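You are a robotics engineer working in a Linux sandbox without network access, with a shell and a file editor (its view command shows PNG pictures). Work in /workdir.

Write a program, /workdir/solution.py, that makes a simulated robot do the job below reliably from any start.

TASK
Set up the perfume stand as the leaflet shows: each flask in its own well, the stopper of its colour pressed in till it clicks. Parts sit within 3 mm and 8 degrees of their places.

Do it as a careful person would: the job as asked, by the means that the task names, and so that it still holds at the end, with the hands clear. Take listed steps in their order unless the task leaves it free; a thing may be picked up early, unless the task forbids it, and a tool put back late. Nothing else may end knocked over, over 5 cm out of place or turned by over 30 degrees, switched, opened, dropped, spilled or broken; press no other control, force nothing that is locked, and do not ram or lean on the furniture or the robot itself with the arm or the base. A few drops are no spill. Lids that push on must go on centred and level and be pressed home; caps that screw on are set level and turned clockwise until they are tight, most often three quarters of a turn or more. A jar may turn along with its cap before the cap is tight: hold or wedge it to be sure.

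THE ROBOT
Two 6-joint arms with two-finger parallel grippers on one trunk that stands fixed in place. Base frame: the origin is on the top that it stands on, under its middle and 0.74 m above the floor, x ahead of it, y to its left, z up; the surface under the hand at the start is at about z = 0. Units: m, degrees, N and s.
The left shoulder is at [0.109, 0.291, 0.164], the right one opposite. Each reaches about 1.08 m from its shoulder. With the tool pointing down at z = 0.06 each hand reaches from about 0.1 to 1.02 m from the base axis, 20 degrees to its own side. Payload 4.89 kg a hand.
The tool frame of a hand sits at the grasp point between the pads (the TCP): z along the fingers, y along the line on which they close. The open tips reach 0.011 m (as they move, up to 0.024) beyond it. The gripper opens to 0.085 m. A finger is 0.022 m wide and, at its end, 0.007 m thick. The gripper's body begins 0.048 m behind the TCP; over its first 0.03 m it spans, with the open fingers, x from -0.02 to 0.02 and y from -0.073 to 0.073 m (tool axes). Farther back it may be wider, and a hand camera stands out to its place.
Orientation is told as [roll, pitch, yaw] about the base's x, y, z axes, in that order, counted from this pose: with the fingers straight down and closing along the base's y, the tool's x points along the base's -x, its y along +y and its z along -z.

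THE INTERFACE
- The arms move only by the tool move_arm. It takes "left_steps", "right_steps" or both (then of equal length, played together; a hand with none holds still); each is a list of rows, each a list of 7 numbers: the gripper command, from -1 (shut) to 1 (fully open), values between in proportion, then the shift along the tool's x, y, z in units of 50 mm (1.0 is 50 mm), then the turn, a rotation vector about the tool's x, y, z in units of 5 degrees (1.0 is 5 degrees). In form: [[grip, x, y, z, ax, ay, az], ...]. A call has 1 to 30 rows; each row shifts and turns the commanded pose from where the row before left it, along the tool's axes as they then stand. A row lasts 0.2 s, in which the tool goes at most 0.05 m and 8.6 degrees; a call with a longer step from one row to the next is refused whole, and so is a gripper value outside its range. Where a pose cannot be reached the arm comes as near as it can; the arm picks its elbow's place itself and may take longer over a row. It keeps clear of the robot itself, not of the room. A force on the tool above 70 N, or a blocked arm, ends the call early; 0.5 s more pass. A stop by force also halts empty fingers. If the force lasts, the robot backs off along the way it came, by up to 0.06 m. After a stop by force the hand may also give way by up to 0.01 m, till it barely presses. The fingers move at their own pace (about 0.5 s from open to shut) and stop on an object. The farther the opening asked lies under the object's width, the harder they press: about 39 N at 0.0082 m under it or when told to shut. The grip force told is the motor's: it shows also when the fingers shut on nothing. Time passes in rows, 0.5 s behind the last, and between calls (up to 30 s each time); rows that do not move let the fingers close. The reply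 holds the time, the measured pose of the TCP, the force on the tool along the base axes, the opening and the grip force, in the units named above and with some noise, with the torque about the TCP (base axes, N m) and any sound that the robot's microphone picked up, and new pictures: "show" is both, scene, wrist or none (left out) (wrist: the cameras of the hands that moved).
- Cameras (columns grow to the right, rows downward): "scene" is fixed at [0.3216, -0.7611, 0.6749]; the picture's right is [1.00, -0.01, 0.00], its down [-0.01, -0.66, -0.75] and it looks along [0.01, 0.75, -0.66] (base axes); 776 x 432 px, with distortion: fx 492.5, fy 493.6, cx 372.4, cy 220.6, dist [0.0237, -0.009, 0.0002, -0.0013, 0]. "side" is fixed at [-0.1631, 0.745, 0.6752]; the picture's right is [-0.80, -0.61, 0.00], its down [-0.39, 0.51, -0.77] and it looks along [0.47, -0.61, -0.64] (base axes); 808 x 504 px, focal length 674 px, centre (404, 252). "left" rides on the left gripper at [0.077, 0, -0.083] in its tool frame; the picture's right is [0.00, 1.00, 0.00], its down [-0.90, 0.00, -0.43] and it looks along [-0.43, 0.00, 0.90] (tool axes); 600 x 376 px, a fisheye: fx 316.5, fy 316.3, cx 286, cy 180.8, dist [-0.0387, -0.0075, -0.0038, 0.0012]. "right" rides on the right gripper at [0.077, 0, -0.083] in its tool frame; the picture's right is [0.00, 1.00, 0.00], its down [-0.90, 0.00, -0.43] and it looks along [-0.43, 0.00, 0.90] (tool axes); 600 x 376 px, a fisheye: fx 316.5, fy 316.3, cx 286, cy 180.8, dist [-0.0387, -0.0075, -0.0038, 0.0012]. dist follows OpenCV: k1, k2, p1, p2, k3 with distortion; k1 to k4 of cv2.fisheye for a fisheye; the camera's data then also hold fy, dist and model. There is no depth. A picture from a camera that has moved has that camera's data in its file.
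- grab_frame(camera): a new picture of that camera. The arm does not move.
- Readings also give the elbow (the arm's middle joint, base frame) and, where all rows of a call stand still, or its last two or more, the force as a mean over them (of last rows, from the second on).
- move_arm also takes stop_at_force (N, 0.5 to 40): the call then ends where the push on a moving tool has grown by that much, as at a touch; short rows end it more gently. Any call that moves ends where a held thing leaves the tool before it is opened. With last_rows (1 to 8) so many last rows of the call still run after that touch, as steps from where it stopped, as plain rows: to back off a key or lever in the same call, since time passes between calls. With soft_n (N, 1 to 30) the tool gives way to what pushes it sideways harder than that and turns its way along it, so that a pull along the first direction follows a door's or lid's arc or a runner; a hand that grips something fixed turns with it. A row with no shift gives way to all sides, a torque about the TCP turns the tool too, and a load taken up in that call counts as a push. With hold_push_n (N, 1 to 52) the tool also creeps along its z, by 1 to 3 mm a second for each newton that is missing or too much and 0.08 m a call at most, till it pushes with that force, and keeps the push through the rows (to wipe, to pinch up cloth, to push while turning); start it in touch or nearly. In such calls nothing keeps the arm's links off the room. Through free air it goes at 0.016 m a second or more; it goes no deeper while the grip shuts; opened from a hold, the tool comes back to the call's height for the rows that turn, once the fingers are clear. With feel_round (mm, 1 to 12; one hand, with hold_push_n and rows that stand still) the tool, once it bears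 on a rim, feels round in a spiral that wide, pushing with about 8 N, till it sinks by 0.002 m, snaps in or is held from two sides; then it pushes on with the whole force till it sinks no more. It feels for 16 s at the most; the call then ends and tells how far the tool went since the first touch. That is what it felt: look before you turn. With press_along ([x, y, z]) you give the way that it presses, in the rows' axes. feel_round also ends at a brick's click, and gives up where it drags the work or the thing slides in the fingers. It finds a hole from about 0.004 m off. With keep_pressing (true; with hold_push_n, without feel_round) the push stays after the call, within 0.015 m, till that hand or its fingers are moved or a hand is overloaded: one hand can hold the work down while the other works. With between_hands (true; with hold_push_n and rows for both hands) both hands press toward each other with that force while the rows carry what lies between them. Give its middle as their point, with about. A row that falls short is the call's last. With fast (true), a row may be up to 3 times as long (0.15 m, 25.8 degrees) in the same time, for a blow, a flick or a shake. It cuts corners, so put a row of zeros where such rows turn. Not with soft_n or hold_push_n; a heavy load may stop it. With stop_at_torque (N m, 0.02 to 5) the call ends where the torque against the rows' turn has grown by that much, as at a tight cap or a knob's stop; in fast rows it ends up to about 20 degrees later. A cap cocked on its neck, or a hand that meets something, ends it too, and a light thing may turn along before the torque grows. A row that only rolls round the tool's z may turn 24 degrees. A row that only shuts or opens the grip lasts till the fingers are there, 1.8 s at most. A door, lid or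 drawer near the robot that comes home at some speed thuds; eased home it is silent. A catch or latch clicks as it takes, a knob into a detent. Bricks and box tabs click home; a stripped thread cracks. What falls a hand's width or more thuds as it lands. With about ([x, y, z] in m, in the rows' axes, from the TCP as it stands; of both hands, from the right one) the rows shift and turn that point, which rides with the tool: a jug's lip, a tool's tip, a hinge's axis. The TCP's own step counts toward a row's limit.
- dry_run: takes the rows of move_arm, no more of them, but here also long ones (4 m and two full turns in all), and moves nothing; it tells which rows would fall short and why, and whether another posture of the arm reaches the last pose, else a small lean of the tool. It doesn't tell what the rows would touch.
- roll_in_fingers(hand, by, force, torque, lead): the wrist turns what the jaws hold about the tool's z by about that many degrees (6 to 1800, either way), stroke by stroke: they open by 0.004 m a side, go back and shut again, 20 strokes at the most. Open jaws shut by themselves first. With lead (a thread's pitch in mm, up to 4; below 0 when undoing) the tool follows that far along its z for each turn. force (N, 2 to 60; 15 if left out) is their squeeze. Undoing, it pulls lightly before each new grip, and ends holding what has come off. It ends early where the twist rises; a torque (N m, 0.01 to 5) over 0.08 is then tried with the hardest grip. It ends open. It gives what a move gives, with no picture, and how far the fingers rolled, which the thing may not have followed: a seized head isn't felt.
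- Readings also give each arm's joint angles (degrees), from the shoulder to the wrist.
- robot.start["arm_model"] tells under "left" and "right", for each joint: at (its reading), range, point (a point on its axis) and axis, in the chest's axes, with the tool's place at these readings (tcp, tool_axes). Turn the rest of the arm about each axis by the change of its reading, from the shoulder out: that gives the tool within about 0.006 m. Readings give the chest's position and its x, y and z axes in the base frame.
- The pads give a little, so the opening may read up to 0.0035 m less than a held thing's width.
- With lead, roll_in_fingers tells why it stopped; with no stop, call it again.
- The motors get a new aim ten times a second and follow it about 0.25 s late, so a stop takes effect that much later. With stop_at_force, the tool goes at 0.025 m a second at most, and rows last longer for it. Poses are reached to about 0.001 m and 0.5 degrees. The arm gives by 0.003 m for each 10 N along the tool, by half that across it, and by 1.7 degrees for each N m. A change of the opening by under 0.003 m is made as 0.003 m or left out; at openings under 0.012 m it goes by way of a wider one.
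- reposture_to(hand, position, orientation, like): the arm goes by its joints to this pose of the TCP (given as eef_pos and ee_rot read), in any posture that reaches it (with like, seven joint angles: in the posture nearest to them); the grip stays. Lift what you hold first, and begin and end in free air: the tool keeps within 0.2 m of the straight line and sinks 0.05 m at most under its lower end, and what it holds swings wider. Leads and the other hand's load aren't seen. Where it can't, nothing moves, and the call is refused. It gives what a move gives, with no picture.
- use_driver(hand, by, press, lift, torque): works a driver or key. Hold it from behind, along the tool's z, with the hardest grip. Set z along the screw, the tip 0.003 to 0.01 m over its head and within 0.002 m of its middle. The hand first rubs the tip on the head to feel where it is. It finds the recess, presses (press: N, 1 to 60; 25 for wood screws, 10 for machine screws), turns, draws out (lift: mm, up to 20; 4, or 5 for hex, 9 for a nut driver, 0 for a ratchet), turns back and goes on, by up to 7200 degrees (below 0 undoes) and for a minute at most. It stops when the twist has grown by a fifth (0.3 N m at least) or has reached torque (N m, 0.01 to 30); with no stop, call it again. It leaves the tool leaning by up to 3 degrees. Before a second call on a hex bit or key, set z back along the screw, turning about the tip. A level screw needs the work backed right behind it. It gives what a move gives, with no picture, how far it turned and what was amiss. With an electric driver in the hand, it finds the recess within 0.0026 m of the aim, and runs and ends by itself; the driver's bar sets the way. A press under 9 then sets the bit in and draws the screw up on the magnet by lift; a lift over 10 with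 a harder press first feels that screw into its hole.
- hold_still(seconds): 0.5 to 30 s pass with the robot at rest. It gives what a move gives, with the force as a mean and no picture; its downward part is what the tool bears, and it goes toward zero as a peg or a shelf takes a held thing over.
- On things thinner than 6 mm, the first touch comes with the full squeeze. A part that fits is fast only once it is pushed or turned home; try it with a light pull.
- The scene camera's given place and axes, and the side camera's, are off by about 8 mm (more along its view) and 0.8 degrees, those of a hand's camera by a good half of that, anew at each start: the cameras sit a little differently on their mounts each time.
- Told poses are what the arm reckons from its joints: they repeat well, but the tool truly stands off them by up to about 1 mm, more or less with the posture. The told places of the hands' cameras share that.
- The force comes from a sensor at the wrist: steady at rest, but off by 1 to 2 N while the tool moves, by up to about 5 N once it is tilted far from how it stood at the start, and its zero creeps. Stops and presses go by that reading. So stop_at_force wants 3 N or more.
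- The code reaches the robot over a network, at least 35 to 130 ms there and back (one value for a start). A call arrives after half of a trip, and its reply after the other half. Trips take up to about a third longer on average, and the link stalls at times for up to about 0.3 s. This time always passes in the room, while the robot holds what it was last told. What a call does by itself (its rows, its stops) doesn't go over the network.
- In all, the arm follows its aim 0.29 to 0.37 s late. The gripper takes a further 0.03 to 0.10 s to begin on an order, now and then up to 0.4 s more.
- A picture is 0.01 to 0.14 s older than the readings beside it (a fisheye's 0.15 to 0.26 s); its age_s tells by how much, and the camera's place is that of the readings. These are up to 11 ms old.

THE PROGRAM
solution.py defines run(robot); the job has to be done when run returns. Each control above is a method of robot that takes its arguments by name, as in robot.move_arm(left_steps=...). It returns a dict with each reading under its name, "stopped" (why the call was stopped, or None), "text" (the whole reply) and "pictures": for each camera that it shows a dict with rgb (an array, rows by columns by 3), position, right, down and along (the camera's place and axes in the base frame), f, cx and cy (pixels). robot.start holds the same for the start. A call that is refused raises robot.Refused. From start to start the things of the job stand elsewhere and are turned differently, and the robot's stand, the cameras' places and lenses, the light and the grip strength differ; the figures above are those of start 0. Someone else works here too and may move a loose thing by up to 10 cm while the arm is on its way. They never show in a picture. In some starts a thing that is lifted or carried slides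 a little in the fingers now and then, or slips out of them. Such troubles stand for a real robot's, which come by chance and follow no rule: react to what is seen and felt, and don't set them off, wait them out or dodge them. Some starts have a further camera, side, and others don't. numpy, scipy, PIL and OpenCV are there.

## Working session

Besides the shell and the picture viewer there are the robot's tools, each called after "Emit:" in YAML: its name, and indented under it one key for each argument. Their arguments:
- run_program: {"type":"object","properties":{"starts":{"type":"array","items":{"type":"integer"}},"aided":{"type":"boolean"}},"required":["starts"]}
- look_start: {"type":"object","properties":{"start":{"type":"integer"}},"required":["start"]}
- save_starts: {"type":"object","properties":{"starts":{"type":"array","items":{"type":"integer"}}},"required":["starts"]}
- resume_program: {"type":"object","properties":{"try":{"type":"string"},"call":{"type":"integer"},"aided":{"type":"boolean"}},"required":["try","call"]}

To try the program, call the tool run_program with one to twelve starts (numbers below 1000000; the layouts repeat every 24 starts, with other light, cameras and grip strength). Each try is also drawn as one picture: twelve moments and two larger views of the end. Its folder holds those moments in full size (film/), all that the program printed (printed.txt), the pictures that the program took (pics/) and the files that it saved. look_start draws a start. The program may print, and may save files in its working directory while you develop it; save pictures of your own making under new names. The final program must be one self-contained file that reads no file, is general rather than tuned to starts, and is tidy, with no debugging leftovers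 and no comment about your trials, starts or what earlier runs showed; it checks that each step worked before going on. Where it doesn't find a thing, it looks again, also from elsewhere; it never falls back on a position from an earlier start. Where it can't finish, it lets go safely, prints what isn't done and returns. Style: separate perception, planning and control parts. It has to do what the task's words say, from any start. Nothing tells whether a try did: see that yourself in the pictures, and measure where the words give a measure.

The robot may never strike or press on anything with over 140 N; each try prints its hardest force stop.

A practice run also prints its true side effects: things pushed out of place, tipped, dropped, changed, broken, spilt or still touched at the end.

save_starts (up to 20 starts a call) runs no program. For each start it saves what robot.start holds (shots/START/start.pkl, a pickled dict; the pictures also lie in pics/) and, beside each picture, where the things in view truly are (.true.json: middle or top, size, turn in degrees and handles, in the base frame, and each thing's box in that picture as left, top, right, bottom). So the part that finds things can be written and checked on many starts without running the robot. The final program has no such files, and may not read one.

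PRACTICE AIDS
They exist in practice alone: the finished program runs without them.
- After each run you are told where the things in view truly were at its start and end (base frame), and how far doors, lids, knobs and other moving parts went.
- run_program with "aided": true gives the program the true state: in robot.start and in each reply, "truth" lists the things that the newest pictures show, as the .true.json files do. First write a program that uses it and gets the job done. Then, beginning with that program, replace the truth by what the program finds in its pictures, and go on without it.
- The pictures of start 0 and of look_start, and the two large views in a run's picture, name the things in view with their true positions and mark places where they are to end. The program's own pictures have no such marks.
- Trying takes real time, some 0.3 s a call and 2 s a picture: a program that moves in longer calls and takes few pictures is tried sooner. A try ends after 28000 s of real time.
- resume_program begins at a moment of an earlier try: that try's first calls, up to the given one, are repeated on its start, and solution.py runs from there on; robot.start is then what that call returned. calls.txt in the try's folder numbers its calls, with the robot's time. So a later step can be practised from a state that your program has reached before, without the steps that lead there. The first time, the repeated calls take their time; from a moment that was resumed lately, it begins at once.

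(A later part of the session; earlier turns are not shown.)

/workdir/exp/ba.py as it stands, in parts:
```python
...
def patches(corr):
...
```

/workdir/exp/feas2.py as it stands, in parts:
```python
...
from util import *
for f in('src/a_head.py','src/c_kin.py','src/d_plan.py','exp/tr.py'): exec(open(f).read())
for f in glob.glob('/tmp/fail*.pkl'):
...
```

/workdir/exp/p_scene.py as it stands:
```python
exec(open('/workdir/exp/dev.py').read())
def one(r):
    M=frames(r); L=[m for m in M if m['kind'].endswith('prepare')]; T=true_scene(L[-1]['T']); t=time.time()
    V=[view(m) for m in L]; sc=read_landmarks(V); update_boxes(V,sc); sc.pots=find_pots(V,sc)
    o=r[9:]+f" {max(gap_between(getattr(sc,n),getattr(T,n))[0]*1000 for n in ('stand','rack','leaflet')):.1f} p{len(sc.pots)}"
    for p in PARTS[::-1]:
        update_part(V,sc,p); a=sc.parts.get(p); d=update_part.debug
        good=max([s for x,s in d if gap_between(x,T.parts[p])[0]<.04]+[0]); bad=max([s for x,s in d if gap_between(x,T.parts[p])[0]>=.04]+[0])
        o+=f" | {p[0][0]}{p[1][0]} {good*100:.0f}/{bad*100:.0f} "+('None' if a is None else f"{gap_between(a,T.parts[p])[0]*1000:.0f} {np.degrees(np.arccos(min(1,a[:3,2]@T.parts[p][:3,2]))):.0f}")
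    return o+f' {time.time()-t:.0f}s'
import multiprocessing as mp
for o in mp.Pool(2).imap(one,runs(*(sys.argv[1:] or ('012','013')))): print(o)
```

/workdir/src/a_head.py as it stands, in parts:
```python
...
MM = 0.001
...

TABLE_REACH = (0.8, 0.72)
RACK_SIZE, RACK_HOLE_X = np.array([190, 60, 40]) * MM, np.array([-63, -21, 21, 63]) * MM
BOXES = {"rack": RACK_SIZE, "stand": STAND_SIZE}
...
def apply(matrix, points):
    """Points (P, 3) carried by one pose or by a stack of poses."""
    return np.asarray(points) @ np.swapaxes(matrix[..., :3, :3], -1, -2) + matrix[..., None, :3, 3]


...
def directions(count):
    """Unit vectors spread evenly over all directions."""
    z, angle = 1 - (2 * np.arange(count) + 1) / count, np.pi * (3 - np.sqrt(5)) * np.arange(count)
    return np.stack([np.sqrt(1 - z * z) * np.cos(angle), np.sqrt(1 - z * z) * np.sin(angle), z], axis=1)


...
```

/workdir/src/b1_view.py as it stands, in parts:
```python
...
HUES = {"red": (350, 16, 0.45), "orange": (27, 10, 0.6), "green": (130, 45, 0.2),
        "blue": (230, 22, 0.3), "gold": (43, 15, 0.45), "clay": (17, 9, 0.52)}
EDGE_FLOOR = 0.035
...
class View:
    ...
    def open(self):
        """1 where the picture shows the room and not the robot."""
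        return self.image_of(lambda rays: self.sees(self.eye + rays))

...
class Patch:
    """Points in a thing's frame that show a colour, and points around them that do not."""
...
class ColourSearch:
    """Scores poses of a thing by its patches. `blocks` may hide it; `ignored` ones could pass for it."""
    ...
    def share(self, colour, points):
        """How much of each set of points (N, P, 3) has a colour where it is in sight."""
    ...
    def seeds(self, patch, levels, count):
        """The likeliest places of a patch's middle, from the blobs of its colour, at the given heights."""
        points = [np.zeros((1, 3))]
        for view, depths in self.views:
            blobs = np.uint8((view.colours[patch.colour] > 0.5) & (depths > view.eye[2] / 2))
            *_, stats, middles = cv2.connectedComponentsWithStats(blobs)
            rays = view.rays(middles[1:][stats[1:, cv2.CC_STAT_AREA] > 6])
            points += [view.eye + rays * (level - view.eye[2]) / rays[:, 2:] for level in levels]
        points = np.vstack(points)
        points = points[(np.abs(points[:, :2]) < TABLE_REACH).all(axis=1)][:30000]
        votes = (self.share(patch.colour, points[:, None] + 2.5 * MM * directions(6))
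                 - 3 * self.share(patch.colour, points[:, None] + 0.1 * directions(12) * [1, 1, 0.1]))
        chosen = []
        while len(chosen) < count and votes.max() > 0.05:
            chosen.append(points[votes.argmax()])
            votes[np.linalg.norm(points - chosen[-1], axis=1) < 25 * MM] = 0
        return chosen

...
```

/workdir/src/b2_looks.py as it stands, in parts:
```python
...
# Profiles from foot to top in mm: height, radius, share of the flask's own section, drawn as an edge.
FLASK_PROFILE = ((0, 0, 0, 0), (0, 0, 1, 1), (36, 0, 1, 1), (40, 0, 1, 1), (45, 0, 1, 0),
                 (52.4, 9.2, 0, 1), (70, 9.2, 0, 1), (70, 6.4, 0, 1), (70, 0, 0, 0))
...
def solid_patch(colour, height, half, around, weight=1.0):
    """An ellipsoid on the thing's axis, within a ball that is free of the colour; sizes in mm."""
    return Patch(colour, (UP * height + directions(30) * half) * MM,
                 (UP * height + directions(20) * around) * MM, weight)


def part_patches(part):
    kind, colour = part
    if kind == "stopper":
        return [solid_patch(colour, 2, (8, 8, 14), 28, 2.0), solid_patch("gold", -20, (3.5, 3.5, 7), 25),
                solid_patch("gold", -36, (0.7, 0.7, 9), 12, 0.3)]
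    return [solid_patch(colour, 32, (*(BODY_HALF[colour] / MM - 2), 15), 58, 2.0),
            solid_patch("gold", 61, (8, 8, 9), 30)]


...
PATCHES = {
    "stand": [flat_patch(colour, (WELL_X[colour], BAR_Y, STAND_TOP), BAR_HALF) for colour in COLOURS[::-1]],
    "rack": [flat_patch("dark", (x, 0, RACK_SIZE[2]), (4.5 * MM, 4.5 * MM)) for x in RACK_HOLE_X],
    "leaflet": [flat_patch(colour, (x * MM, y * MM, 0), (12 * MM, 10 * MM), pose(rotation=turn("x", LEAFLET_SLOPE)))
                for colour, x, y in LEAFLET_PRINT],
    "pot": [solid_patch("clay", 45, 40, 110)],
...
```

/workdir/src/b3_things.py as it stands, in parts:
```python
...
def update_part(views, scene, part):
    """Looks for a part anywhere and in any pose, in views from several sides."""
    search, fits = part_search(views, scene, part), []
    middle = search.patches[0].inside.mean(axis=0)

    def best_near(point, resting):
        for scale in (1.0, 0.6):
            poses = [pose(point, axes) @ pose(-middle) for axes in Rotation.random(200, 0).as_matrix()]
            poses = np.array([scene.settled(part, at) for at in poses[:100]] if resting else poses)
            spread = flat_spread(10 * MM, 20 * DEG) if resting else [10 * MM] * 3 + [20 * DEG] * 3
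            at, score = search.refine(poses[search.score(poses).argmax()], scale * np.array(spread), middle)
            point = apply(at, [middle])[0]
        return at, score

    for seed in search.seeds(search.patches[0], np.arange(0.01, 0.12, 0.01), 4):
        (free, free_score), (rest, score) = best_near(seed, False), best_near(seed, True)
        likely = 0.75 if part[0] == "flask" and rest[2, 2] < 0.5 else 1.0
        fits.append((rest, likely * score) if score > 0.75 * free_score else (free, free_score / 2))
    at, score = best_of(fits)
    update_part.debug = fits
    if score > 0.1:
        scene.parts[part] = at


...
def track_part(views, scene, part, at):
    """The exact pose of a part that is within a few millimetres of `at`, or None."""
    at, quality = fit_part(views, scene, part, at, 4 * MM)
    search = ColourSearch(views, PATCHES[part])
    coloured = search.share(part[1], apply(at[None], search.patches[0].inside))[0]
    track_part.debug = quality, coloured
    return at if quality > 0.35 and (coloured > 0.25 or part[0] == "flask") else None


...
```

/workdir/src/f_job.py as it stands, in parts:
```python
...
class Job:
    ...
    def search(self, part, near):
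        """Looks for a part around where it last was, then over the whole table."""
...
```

View /workdir/v/a.png

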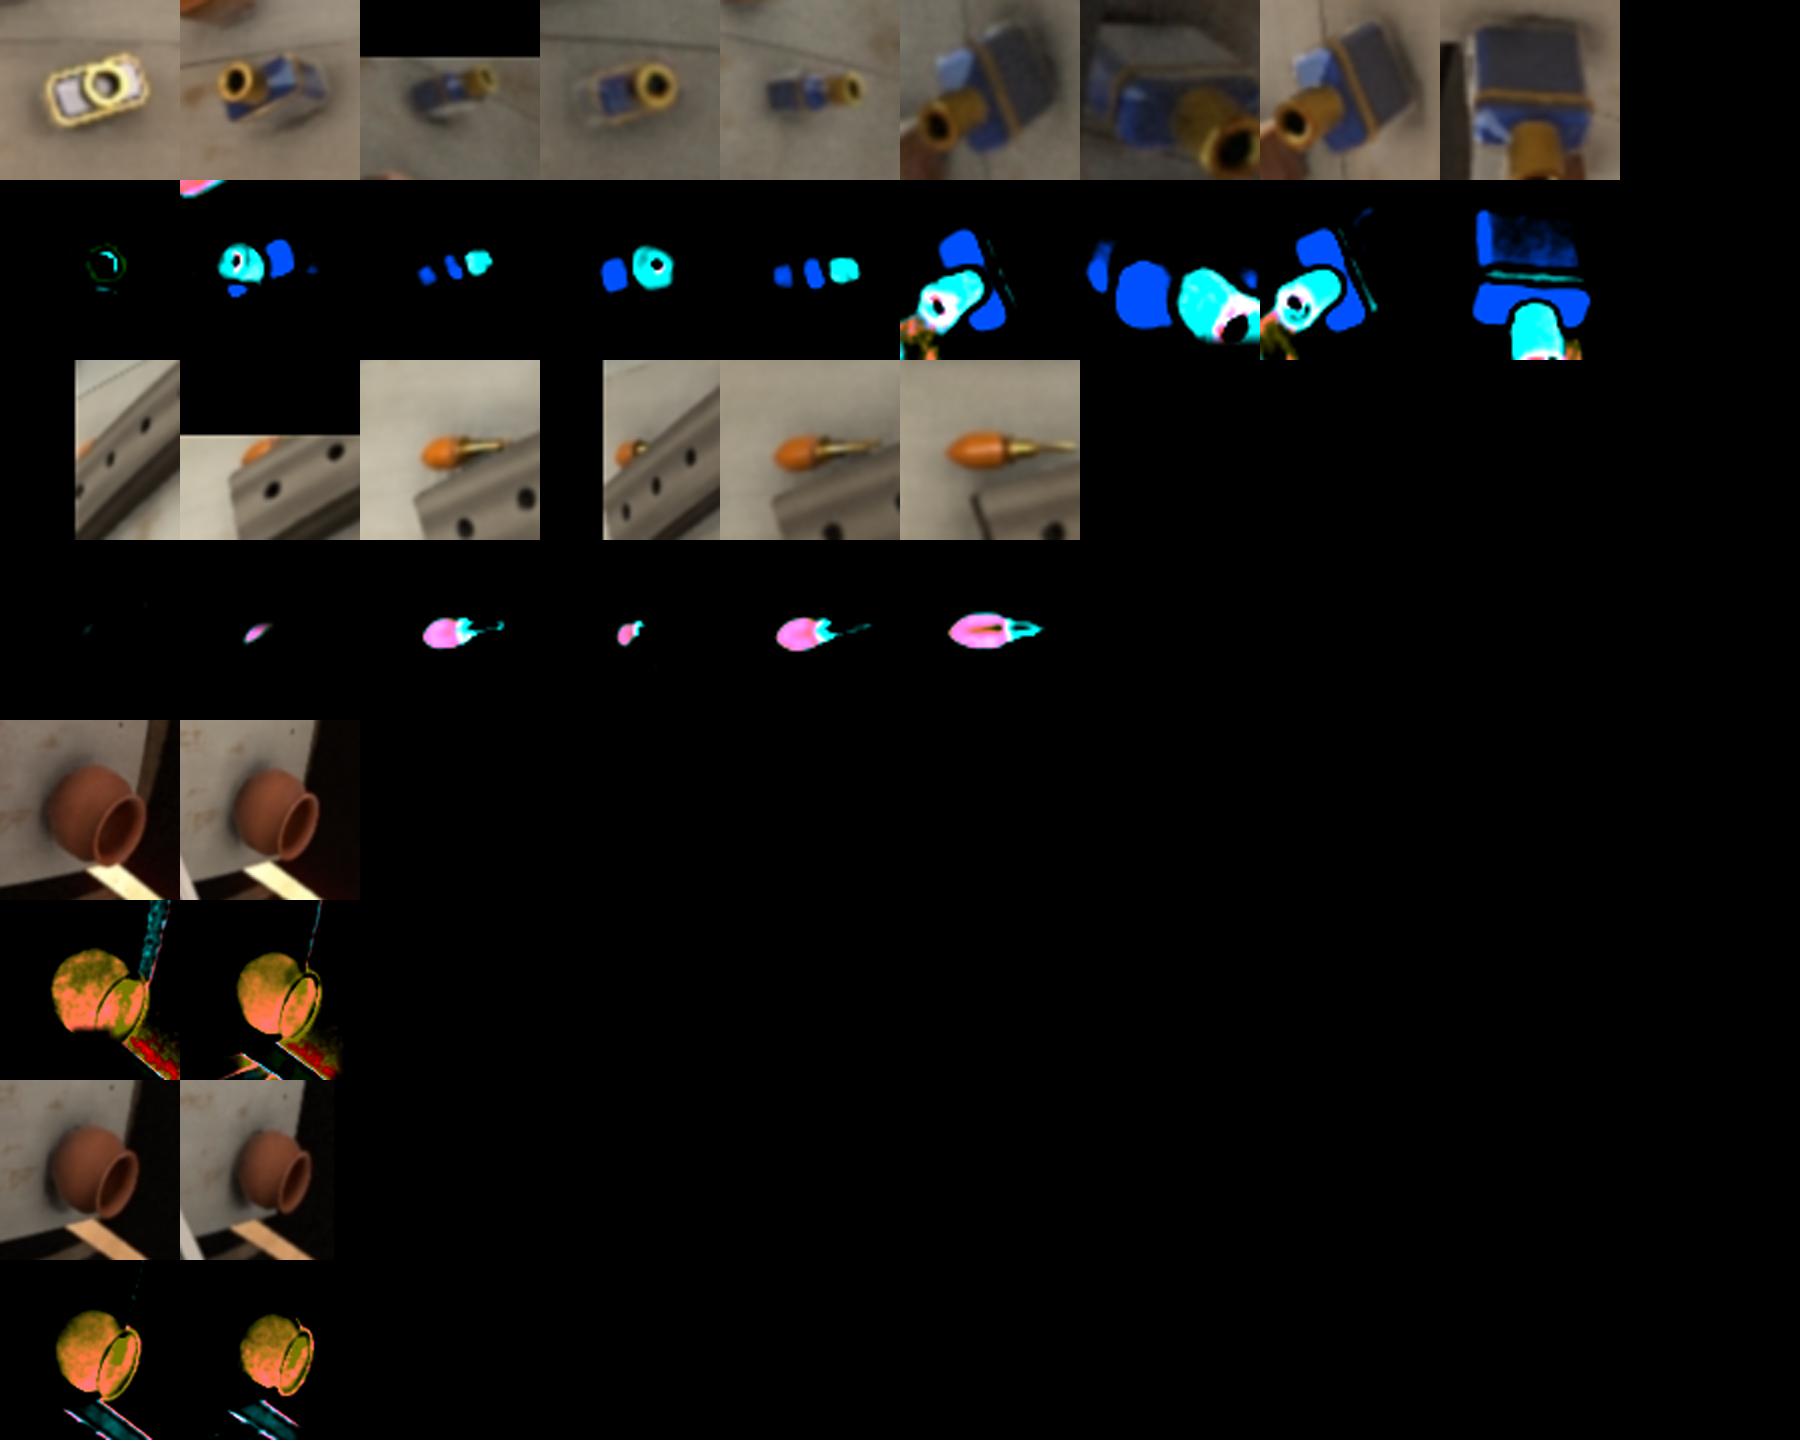

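```bash
cd /workdir; export OMP_NUM_THREADS=1; python - <<'E'
s=open('src/b1_view.py').read()
s=s.replace('"gold": (43, 15, 0.45)','"gold": (45, 14, 0.45)')
s=s.replace('''        points = [np.zeros((1, 3))]
''','''        points = [np.append(TABLE_MIDDLE, 0)]
''').replace("(np.abs(points[:, :2]) < TABLE_REACH)","(np.abs(points[:, :2] - TABLE_MIDDLE) < TABLE_HALF)")
s=s.replace('''        votes = (self.share(patch.colour, points[:, None] + 2.5 * MM * directions(6))
''','''        radius = np.ptp(patch.inside[:, :2], axis=0).min() / 2
        votes = (self.share(patch.colour, points[:, None] + radius * directions(12))
''').replace("chosen[-1], axis=1) < 25 * MM]","chosen[-1], axis=1) < 18 * MM + 2 * radius]")
open('src/b1_view.py','w').write(s)
s=open('src/a_head.py').read()
s=s.replace("TABLE_REACH = (0.8, 0.72)\n","TABLE_MIDDLE, TABLE_HALF = np.array([0.36, 0.0]), np.array([0.39, 0.72])\n")
open('src/a_head.py','w').write(s)
s=open('src/b2_looks.py').read()
s=s.replace('''        return [solid_patch(colour, 2, (8, 8, 14), 28, 2.0), solid_patch("gold", -20, (3.5, 3.5, 7), 25),
                solid_patch("gold", -36, (0.7, 0.7, 9), 12, 0.3)]
''','''        plug, wand = solid_patch("gold", -20, (3.5, 3.5, 7), 0), solid_patch("gold", -36, (0.7, 0.7, 9), 16)
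        return [solid_patch(colour, 2, (8, 8, 14), 28, 1.5),
                Patch("gold", np.vstack([plug.inside, wand.inside[::2]]), wand.outside)]
''').replace("(40, 0, 1, 1)","(39.6, 0, 1, 1)")
open('src/b2_looks.py','w').write(s)
s=open('src/b3_things.py').read()
s=s.replace("np.arange(0.01, 0.12, 0.01), 4)","np.arange(0.01, 0.12, 0.01), 5)")
s=s.replace('''    search = ColourSearch(views, PATCHES[part])
    coloured = search.share(part[1], apply(at[None], search.patches[0].inside))[0]
    track_part.debug = quality, coloured
    return at if quality > 0.35 and (coloured > 0.25 or part[0] == "flask") else None
''','''    track_part.debug = quality, 0
    if part[0] == "stopper" and at[2, 2] > 0.9:
        head = apply(at[None], PATCHES[part][0].inside)
        quality *= ColourSearch(views, PATCHES[part]).share(part[1], head)[0] > 0.4
    return at if quality > (0.27 if part[0] == "flask" and at[2, 2] < 0.9 else 0.32) else None
''')
open('src/b3_things.py','w').write(s)
E
python exp/p_scene.py
```

```text
2 0.3 p2 | sb 48/19 2 1 | sg 45/17 0 1 | so 40/23 1 1 | sr 43/9 1 1 | fb 42/10 2 0 | fg 42/4 2 0 | fo 55/24 3 0 | fr 31/9 1 0 26s
6 1.5 p1 | sb 56/16 3 1 | sg 53/17 1 1 | so 37/25 2 2 | sr 51/16 1 1 | fb 41/8 1 0 | fg 40/6 1 0 | fo 55/12 2 0 | fr 26/15 2 0 26s
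24 1.0 p2 | sb 46/14 2 5 | sg 42/18 1 0 | so 49/22 1 0 | sr 48/15 1 1 | fb 37/7 2 0 | fg 42/15 1 0 | fo 40/26 2 0 | fr 31/5 3 0 25s
25 0.8 p2 | sb 53/19 1 0 | sg 55/14 2 1 | so 52/19 0 2 | sr 41/12 1 5 | fb 19/16 31 30 | fg 34/0 0 0 | fo 55/25 1 0 | fr 34/8 2 0 27s
27 1.0 p1 | sb 43/16 22 95 | sg 51/15 2 0 | so 39/21 3 1 | sr 48/14 1 0 | fb 35/11 1 0 | fg 45/8 1 0 | fo 55/24 1 0 | fr 34/5 2 0 25s
28 1.4 p1 | sb 38/13 3 3 | sg 53/18 0 1 | so 45/21 1 1 | sr 44/16 1 2 | fb 31/10 4 0 | fg 37/7 2 0 | fo 47/11 2 0 | fr 28/13 2 0 28s
29 1.3 p2 | sb 60/10 0 1 | sg 52/15 2 1 | so 57/22 1 3 | sr 48/12 1 1 | fb 32/15 4 0 | fg 46/18 6 0 | fo 59/27 2 0 | fr 34/8 1 0 26s
31 1.8 p2 | sb 39/15 3 0 | sg 50/15 1 0 | so 42/23 1 2 | sr 42/18 1 2 | fb 38/9 3 0 | fg 43/19 1 0 | fo 61/25 1 0 | fr 35/13 3 0 26s
32 0.7 p2 | sb 41/16 2 0 | sg 39/18 1 1 | so 32/21 1 3 | sr 41/15 3 0 | fb 34/12 2 0 | fg 45/12 1 0 | fo 50/23 2 0 | fr 32/7 0 0 25s
33 1.4 p2 | sb 55/14 1 0 | sg 56/14 1 0 | so 46/24 1 1 | sr 57/16 0 1 | fb 0/23 43 90 | fg 42/16 0 0 | fo 60/23 2 0 | fr 29/9 1 0 26s
34 1.5 p2 | sb 45/16 19 89 | sg 52/18 1 0 | so 42/20 2 4 | sr 49/10 1 1 | fb 36/5 3 0 | fg 47/21 4 0 | fo 61/23 1 0 | fr 31/14 3 0 26s
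35 1.6 p1 | sb 54/13 1 2 | sg 55/15 1 1 | so 37/27 2 0 | sr 42/17 1 1 | fb 36/8 4 0 | fg 45/14 8 0 | fo 52/26 1 0 | fr 32/2 3 0 26s
36 1.1 p2 | sb 43/17 2 2 | sg 47/15 1 1 | so 39/22 1 2 | sr 52/12 0 1 | fb 18/12 17 9 | fg 37/5 0 0 | fo 57/18 2 0 | fr 31/16 1 0 25s
37 1.1 p1 | sb 46/16 3 2 | sg 43/22 1 3 | so 44/20 2 1 | sr 39/12 1 1 | fb 36/11 0 0 | fg 46/11 2 0 | fo 54/20 2 0 | fr 26/10 2 0 26s
```

```bash
cd /workdir && wc -l src/* exp/* && cat src/a_head.py
```

```text
   256 src/a_head.py
   288 src/b1_view.py
   102 src/b2_looks.py
   186 src/b3_things.py
   229 src/c_kin.py
   256 src/d_plan.py
    94 src/e_ctl.py
   362 src/f_job.py
    18 exp/aid.py
    46 exp/ba.py
    35 exp/base.py
    12 exp/cal.pkl
    25 exp/cam.py
     1 exp/corr5left.npy
    12 exp/data.py
    18 exp/dev.py
     9 exp/dry_an.py
    24 exp/feas.py
    17 exp/feas2.py
     6 exp/hook.py
    24 exp/logger.py
    22 exp/m2.py
    24 exp/m3.py
     9 exp/p_cal.py
     9 exp/p_col.py
     7 exp/p_fix.py
    19 exp/p_held.py
    33 exp/p_prof.py
    12 exp/p_scene.py
    27 exp/p_track.py
    17 exp/plot.py
    24 exp/t_dry.py
    20 exp/t_fing.py
    15 exp/tr.py
  2258 total
"""Sets up the perfume stand: every flask into its well, then every stopper pressed into its flask.

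The file has five parts: the sizes of the things, perception (hand-camera pictures to poses),
planning (kinematics, clearances, grasps, routes), control (one arm's guarded moves) and the job.
Poses are 4 x 4 matrices in the base frame; lengths are in metres and angles in radians.
"""
import contextlib
import functools
import itertools
from dataclasses import dataclass, field, replace

import cv2
import numpy as np
from scipy import ndimage, optimize
from scipy.sparse import csgraph
from scipy.spatial.transform import Rotation

# ======================================================================================
# THE THINGS AND SOME GEOMETRY
# ======================================================================================

MM = 0.001
DEG = np.pi / 180
UP = np.array([0.0, 0.0, 1.0])
HANDS = ("left", "right")
COLOURS = ("red", "orange", "green", "blue")
PARTS = tuple(itertools.product(("flask", "stopper"), COLOURS))

# Stand: origin under its middle, x along the row of wells, a colour bar before each well.
STAND_SIZE = np.array([290, 95, 36]) * MM
STAND_TOP = STAND_SIZE[2]
WELL_X = dict(zip(COLOURS, np.array([-105, -35, 35, 105]) * MM))
WELL_Y, WELL_FLOOR = 8 * MM, 19 * MM
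BAR_Y, BAR_HALF = -33 * MM, np.array([20, 4.5]) * MM

TABLE_MIDDLE, TABLE_HALF = np.array([0.36, 0.0]), np.array([0.39, 0.72])
RACK_SIZE, RACK_HOLE_X = np.array([190, 60, 40]) * MM, np.array([-63, -21, 21, 63]) * MM
BOXES = {"rack": RACK_SIZE, "stand": STAND_SIZE}

# Leaflet: origin at the middle of its lower edge, leaning back toward its +y.
LEAFLET_WIDTH, LEAFLET_LENGTH, LEAFLET_DEPTH, LEAFLET_SLOPE = 0.42, 0.305, 0.193, 60 * DEG

# Flask: origin under its foot, z up through the neck.
FLASK_HEIGHT, BODY_HEIGHT, BAND_HEIGHT = 70 * MM, 44 * MM, 39 * MM
NECK_RADIUS, MOUTH_RADIUS, NECK_MIDDLE = 9.2 * MM, 6.5 * MM, 61.5 * MM
BODY_HALF = dict(zip(COLOURS, np.array([[18, 18], [16.5, 16.5], [17, 19.6], [22, 11.5]]) * MM))
SYMMETRY = {"red": 12, "orange": 4, "green": 6, "blue": 2}

# Stopper: origin in the middle of its head's barrel, z from the wand toward the head's point.
HEAD_RADIUS, HEAD_POINT, COLLAR_DROP, WAND_DROP = 9.5 * MM, 19.5 * MM, 14.5 * MM, 46.5 * MM

# Hand, in the tool frame.
FINGER_TIP, FINGER_HALF_WIDTH = 23.5 * MM, 11 * MM
CAMERA_AT = np.array([0.077, 0.0, -0.083])
TOOL_DOWN = np.diag([-1.0, 1.0, -1.0])


def pose(position=(0, 0, 0), rotation=None):
    matrix = np.eye(4)
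    matrix[:3, 3] = position
    if rotation is not None:
        matrix[:3, :3] = rotation
    return matrix


def turn(axis, angle):
    return Rotation.from_euler(axis, angle).as_matrix()


def flat_pose(x, y, yaw, z=0.0):
    c, s = np.cos(yaw), np.sin(yaw)
    return pose((x, y, z), [[c, -s, 0], [s, c, 0], [0, 0, 1]])


def yaw_of(matrix):
    return np.arctan2(matrix[1, 0], matrix[0, 0])


def shifted(matrix, shift):
    moved = np.array(matrix)
    moved[..., :3, 3] += shift
    return moved


def apply(matrix, points):
    """Points (P, 3) carried by one pose or by a stack of poses."""
    return np.asarray(points) @ np.swapaxes(matrix[..., :3, :3], -1, -2) + matrix[..., None, :3, 3]


def unit(vector):
    return vector / (np.linalg.norm(vector, axis=-1, keepdims=True) + 1e-12)


def directions(count):
    """Unit vectors spread evenly over all directions."""
    z, angle = 1 - (2 * np.arange(count) + 1) / count, np.pi * (3 - np.sqrt(5)) * np.arange(count)
    return np.stack([np.sqrt(1 - z * z) * np.cos(angle), np.sqrt(1 - z * z) * np.sin(angle), z], axis=1)


def wrap(angle):
    return (angle + np.pi) % (2 * np.pi) - np.pi


def step_between(start, end):
    """Shift and rotation vector from one pose to another, in the axes of the first."""
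    step = np.linalg.inv(start) @ end
    return step[:3, 3], Rotation.from_matrix(step[:3, :3]).as_rotvec()


def gap_between(start, end):
    return tuple(np.linalg.norm(part) for part in step_between(start, end))


def line_between(start, end, stride, twist=7 * DEG):
    """Poses on the straight way to `end`, without `start`."""
    shift, spin = step_between(start, end)
    count = max(1, int(np.ceil(max(np.linalg.norm(shift) / stride, np.linalg.norm(spin) / twist))))
    return np.array([start @ pose(shift * share, Rotation.from_rotvec(spin * share).as_matrix())
                     for share in np.arange(1, count + 1) / count])


class Setback(Exception):
    """A step did not work; the job looks again and tries anew."""


@dataclass
class Scene:
    """What is known of the table. Parts are keyed by (kind, colour)."""
    stand: np.ndarray = None
    rack: np.ndarray = None
    leaflet: np.ndarray = None
    pots: list = field(default_factory=list)
    parts: dict = field(default_factory=dict)

    def home(self, part):
        """The pose in which a part belongs."""
        kind, colour = part
        height = WELL_FLOOR + (FLASK_HEIGHT + COLLAR_DROP if kind == "stopper" else 0)
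        return self.stand @ pose((WELL_X[colour], WELL_Y, height))

    def installed(self):
        """The parts that stand upright at their places."""
        return [part for part, at in self.parts.items()
                if gap_between(self.home(part), at)[0] < 5 * MM and at[2, 2] > 0.98]

    def settled(self, part, at):
        """The nearest pose in which a part rests: at its place, or on the stand, the rack or the table."""
        if gap_between(self.home(part), at)[0] < 12 * MM and at[2, 2] > 0.9:
            return self.home(part) @ flat_pose(0, 0, yaw_of(at) - yaw_of(self.stand))
        rest = on_table(part, at)
        rest[:2, 3] += (middle_of(part, at) - middle_of(part, rest))[:2]
        for name, size in BOXES.items():
            box = getattr(self, name)
            if box is not None and (np.abs(apply(np.linalg.inv(box), [middle_of(part, at)])) < size / 2)[0, :2].all():
                return shifted(rest, UP * size[2])
        return rest

    def rests(self, part, at):
        distance, angle = gap_between(self.settled(part, at), at)
        return distance < 5 * MM and angle < 5 * DEG

    def move_stand(self, stand):
        """Notes a new pose of the stand; what is in it goes along."""
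        for part in self.installed():
            self.parts[part] = stand @ np.linalg.inv(self.stand) @ self.parts[part]
        self.stand = stand


def other_hand(hand):
    return HANDS[hand == "left"]


def name_of(part):
    return f"{part[1]} {part[0]}"


def middle_of(part, at):
    return at[:3, 3] + at[:3, 2] * (28 * MM if part[0] == "flask" else -3 * MM)


def on_table(part, at):
    """The nearest pose in which a part rests on the table."""
    kind, colour = part
    x, y = at[:2, 3]
    if kind == "flask" and at[2, 2] > 0.7:
        return flat_pose(x, y, yaw_of(at))
    lying = flat_pose(x, y, np.arctan2(at[1, 2], at[0, 2])) @ pose(rotation=turn("y", 90 * DEG))
    if kind == "stopper":
        return shifted(lying, UP * HEAD_RADIUS) @ flat_pose(0, 0, yaw_of(lying.T @ at))
    faces = 6 if colour == "green" else 4
    face = round(yaw_of(lying.T @ at) / (2 * np.pi) * faces)
    height = BODY_HALF[colour][face % 2 if faces == 4 else 0]
    return shifted(lying, UP * height) @ flat_pose(0, 0, 2 * np.pi * face / faces)


def block(frame, half=(0, 0, 0), rounding=0.0):
    """An obstacle: a box about a frame's origin, grown all round by `rounding`."""
    return frame, np.array(half, float), rounding


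def rod(start, end, radius):
    start, end = np.array(start, float), np.array(end, float)
    axes = np.linalg.svd((end - start)[None])[2].T
    return block(pose((start + end) / 2, axes), (np.linalg.norm(end - start) / 2, 0, 0), radius)


def part_blocks(part, at):
    def along(low, high, radius):
        return rod(*apply(at, [(0, 0, low * MM), (0, 0, high * MM)]), radius * MM)

    kind, colour = part
    if kind == "stopper":
        return [along(-7, 10, 9.5), along(-25, -15, 5), along(-45, -25, 2)]
    half = np.append(BODY_HALF[colour], BODY_HEIGHT / 2) - 4 * MM
    return [block(at @ pose(UP * BODY_HEIGHT / 2), half, 5 * MM), along(45, 63, 10.5)]


def thing_blocks(scene, without=()):
    """The things that are found on the table."""
    blocks = [rod((x, y, 0.04), (x, y, 0.06), 0.06) for x, y in scene.pots]
    if scene.leaflet is not None:
        sheet = scene.leaflet @ pose(rotation=turn("x", LEAFLET_SLOPE)) @ pose((0, LEAFLET_LENGTH / 2, 0))
        blocks.append(block(sheet, (LEAFLET_WIDTH / 2, LEAFLET_LENGTH / 2, 0), 4 * MM))
        blocks.append(block(scene.leaflet @ pose((0, 0.7 * LEAFLET_DEPTH, 0)),
                            (LEAFLET_WIDTH / 2, 0.3 * LEAFLET_DEPTH, 0.13)))
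    for name, size in BOXES.items():
        if getattr(scene, name) is not None and name not in without:
            blocks.append(block(getattr(scene, name), size * [0.5, 0.5, 1]))
    for part, at in scene.parts.items():
        if part not in without:
            blocks += part_blocks(part, at)
    return blocks


def scene_blocks(scene, without=()):
    """What the arms keep off: the things, and all the room that those not found yet may take up."""
    blocks = thing_blocks(scene, without)
    if scene.leaflet is None:
        blocks.append(block(pose((0.62, 0, 0)), (0.12, 0.5, 0.27)))
    if not scene.parts:
        blocks.append(block(pose((0.45, 0, 0)), (0.25, 0.6, FLASK_HEIGHT)))
    return blocks


def block_gaps(blocks, centres, radii):
    """For each ball (N, B), its distance from the nearest block."""
    flat = centres.reshape(-1, 3).astype(np.float32).T.copy()
    nearest = np.full(flat.shape[1], np.inf, np.float32)
    for frame, half, rounding in blocks:
        frame = frame.astype(np.float32)
        local = np.abs(frame[:3, :3].T @ (flat - frame[:3, 3:])) - half[:, None].astype(np.float32)
        np.maximum(local, 0, out=local)
        np.minimum(nearest, np.sqrt((local * local).sum(axis=0)) - rounding, out=nearest)
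    return nearest.reshape(centres.shape[:-1]) - radii
```

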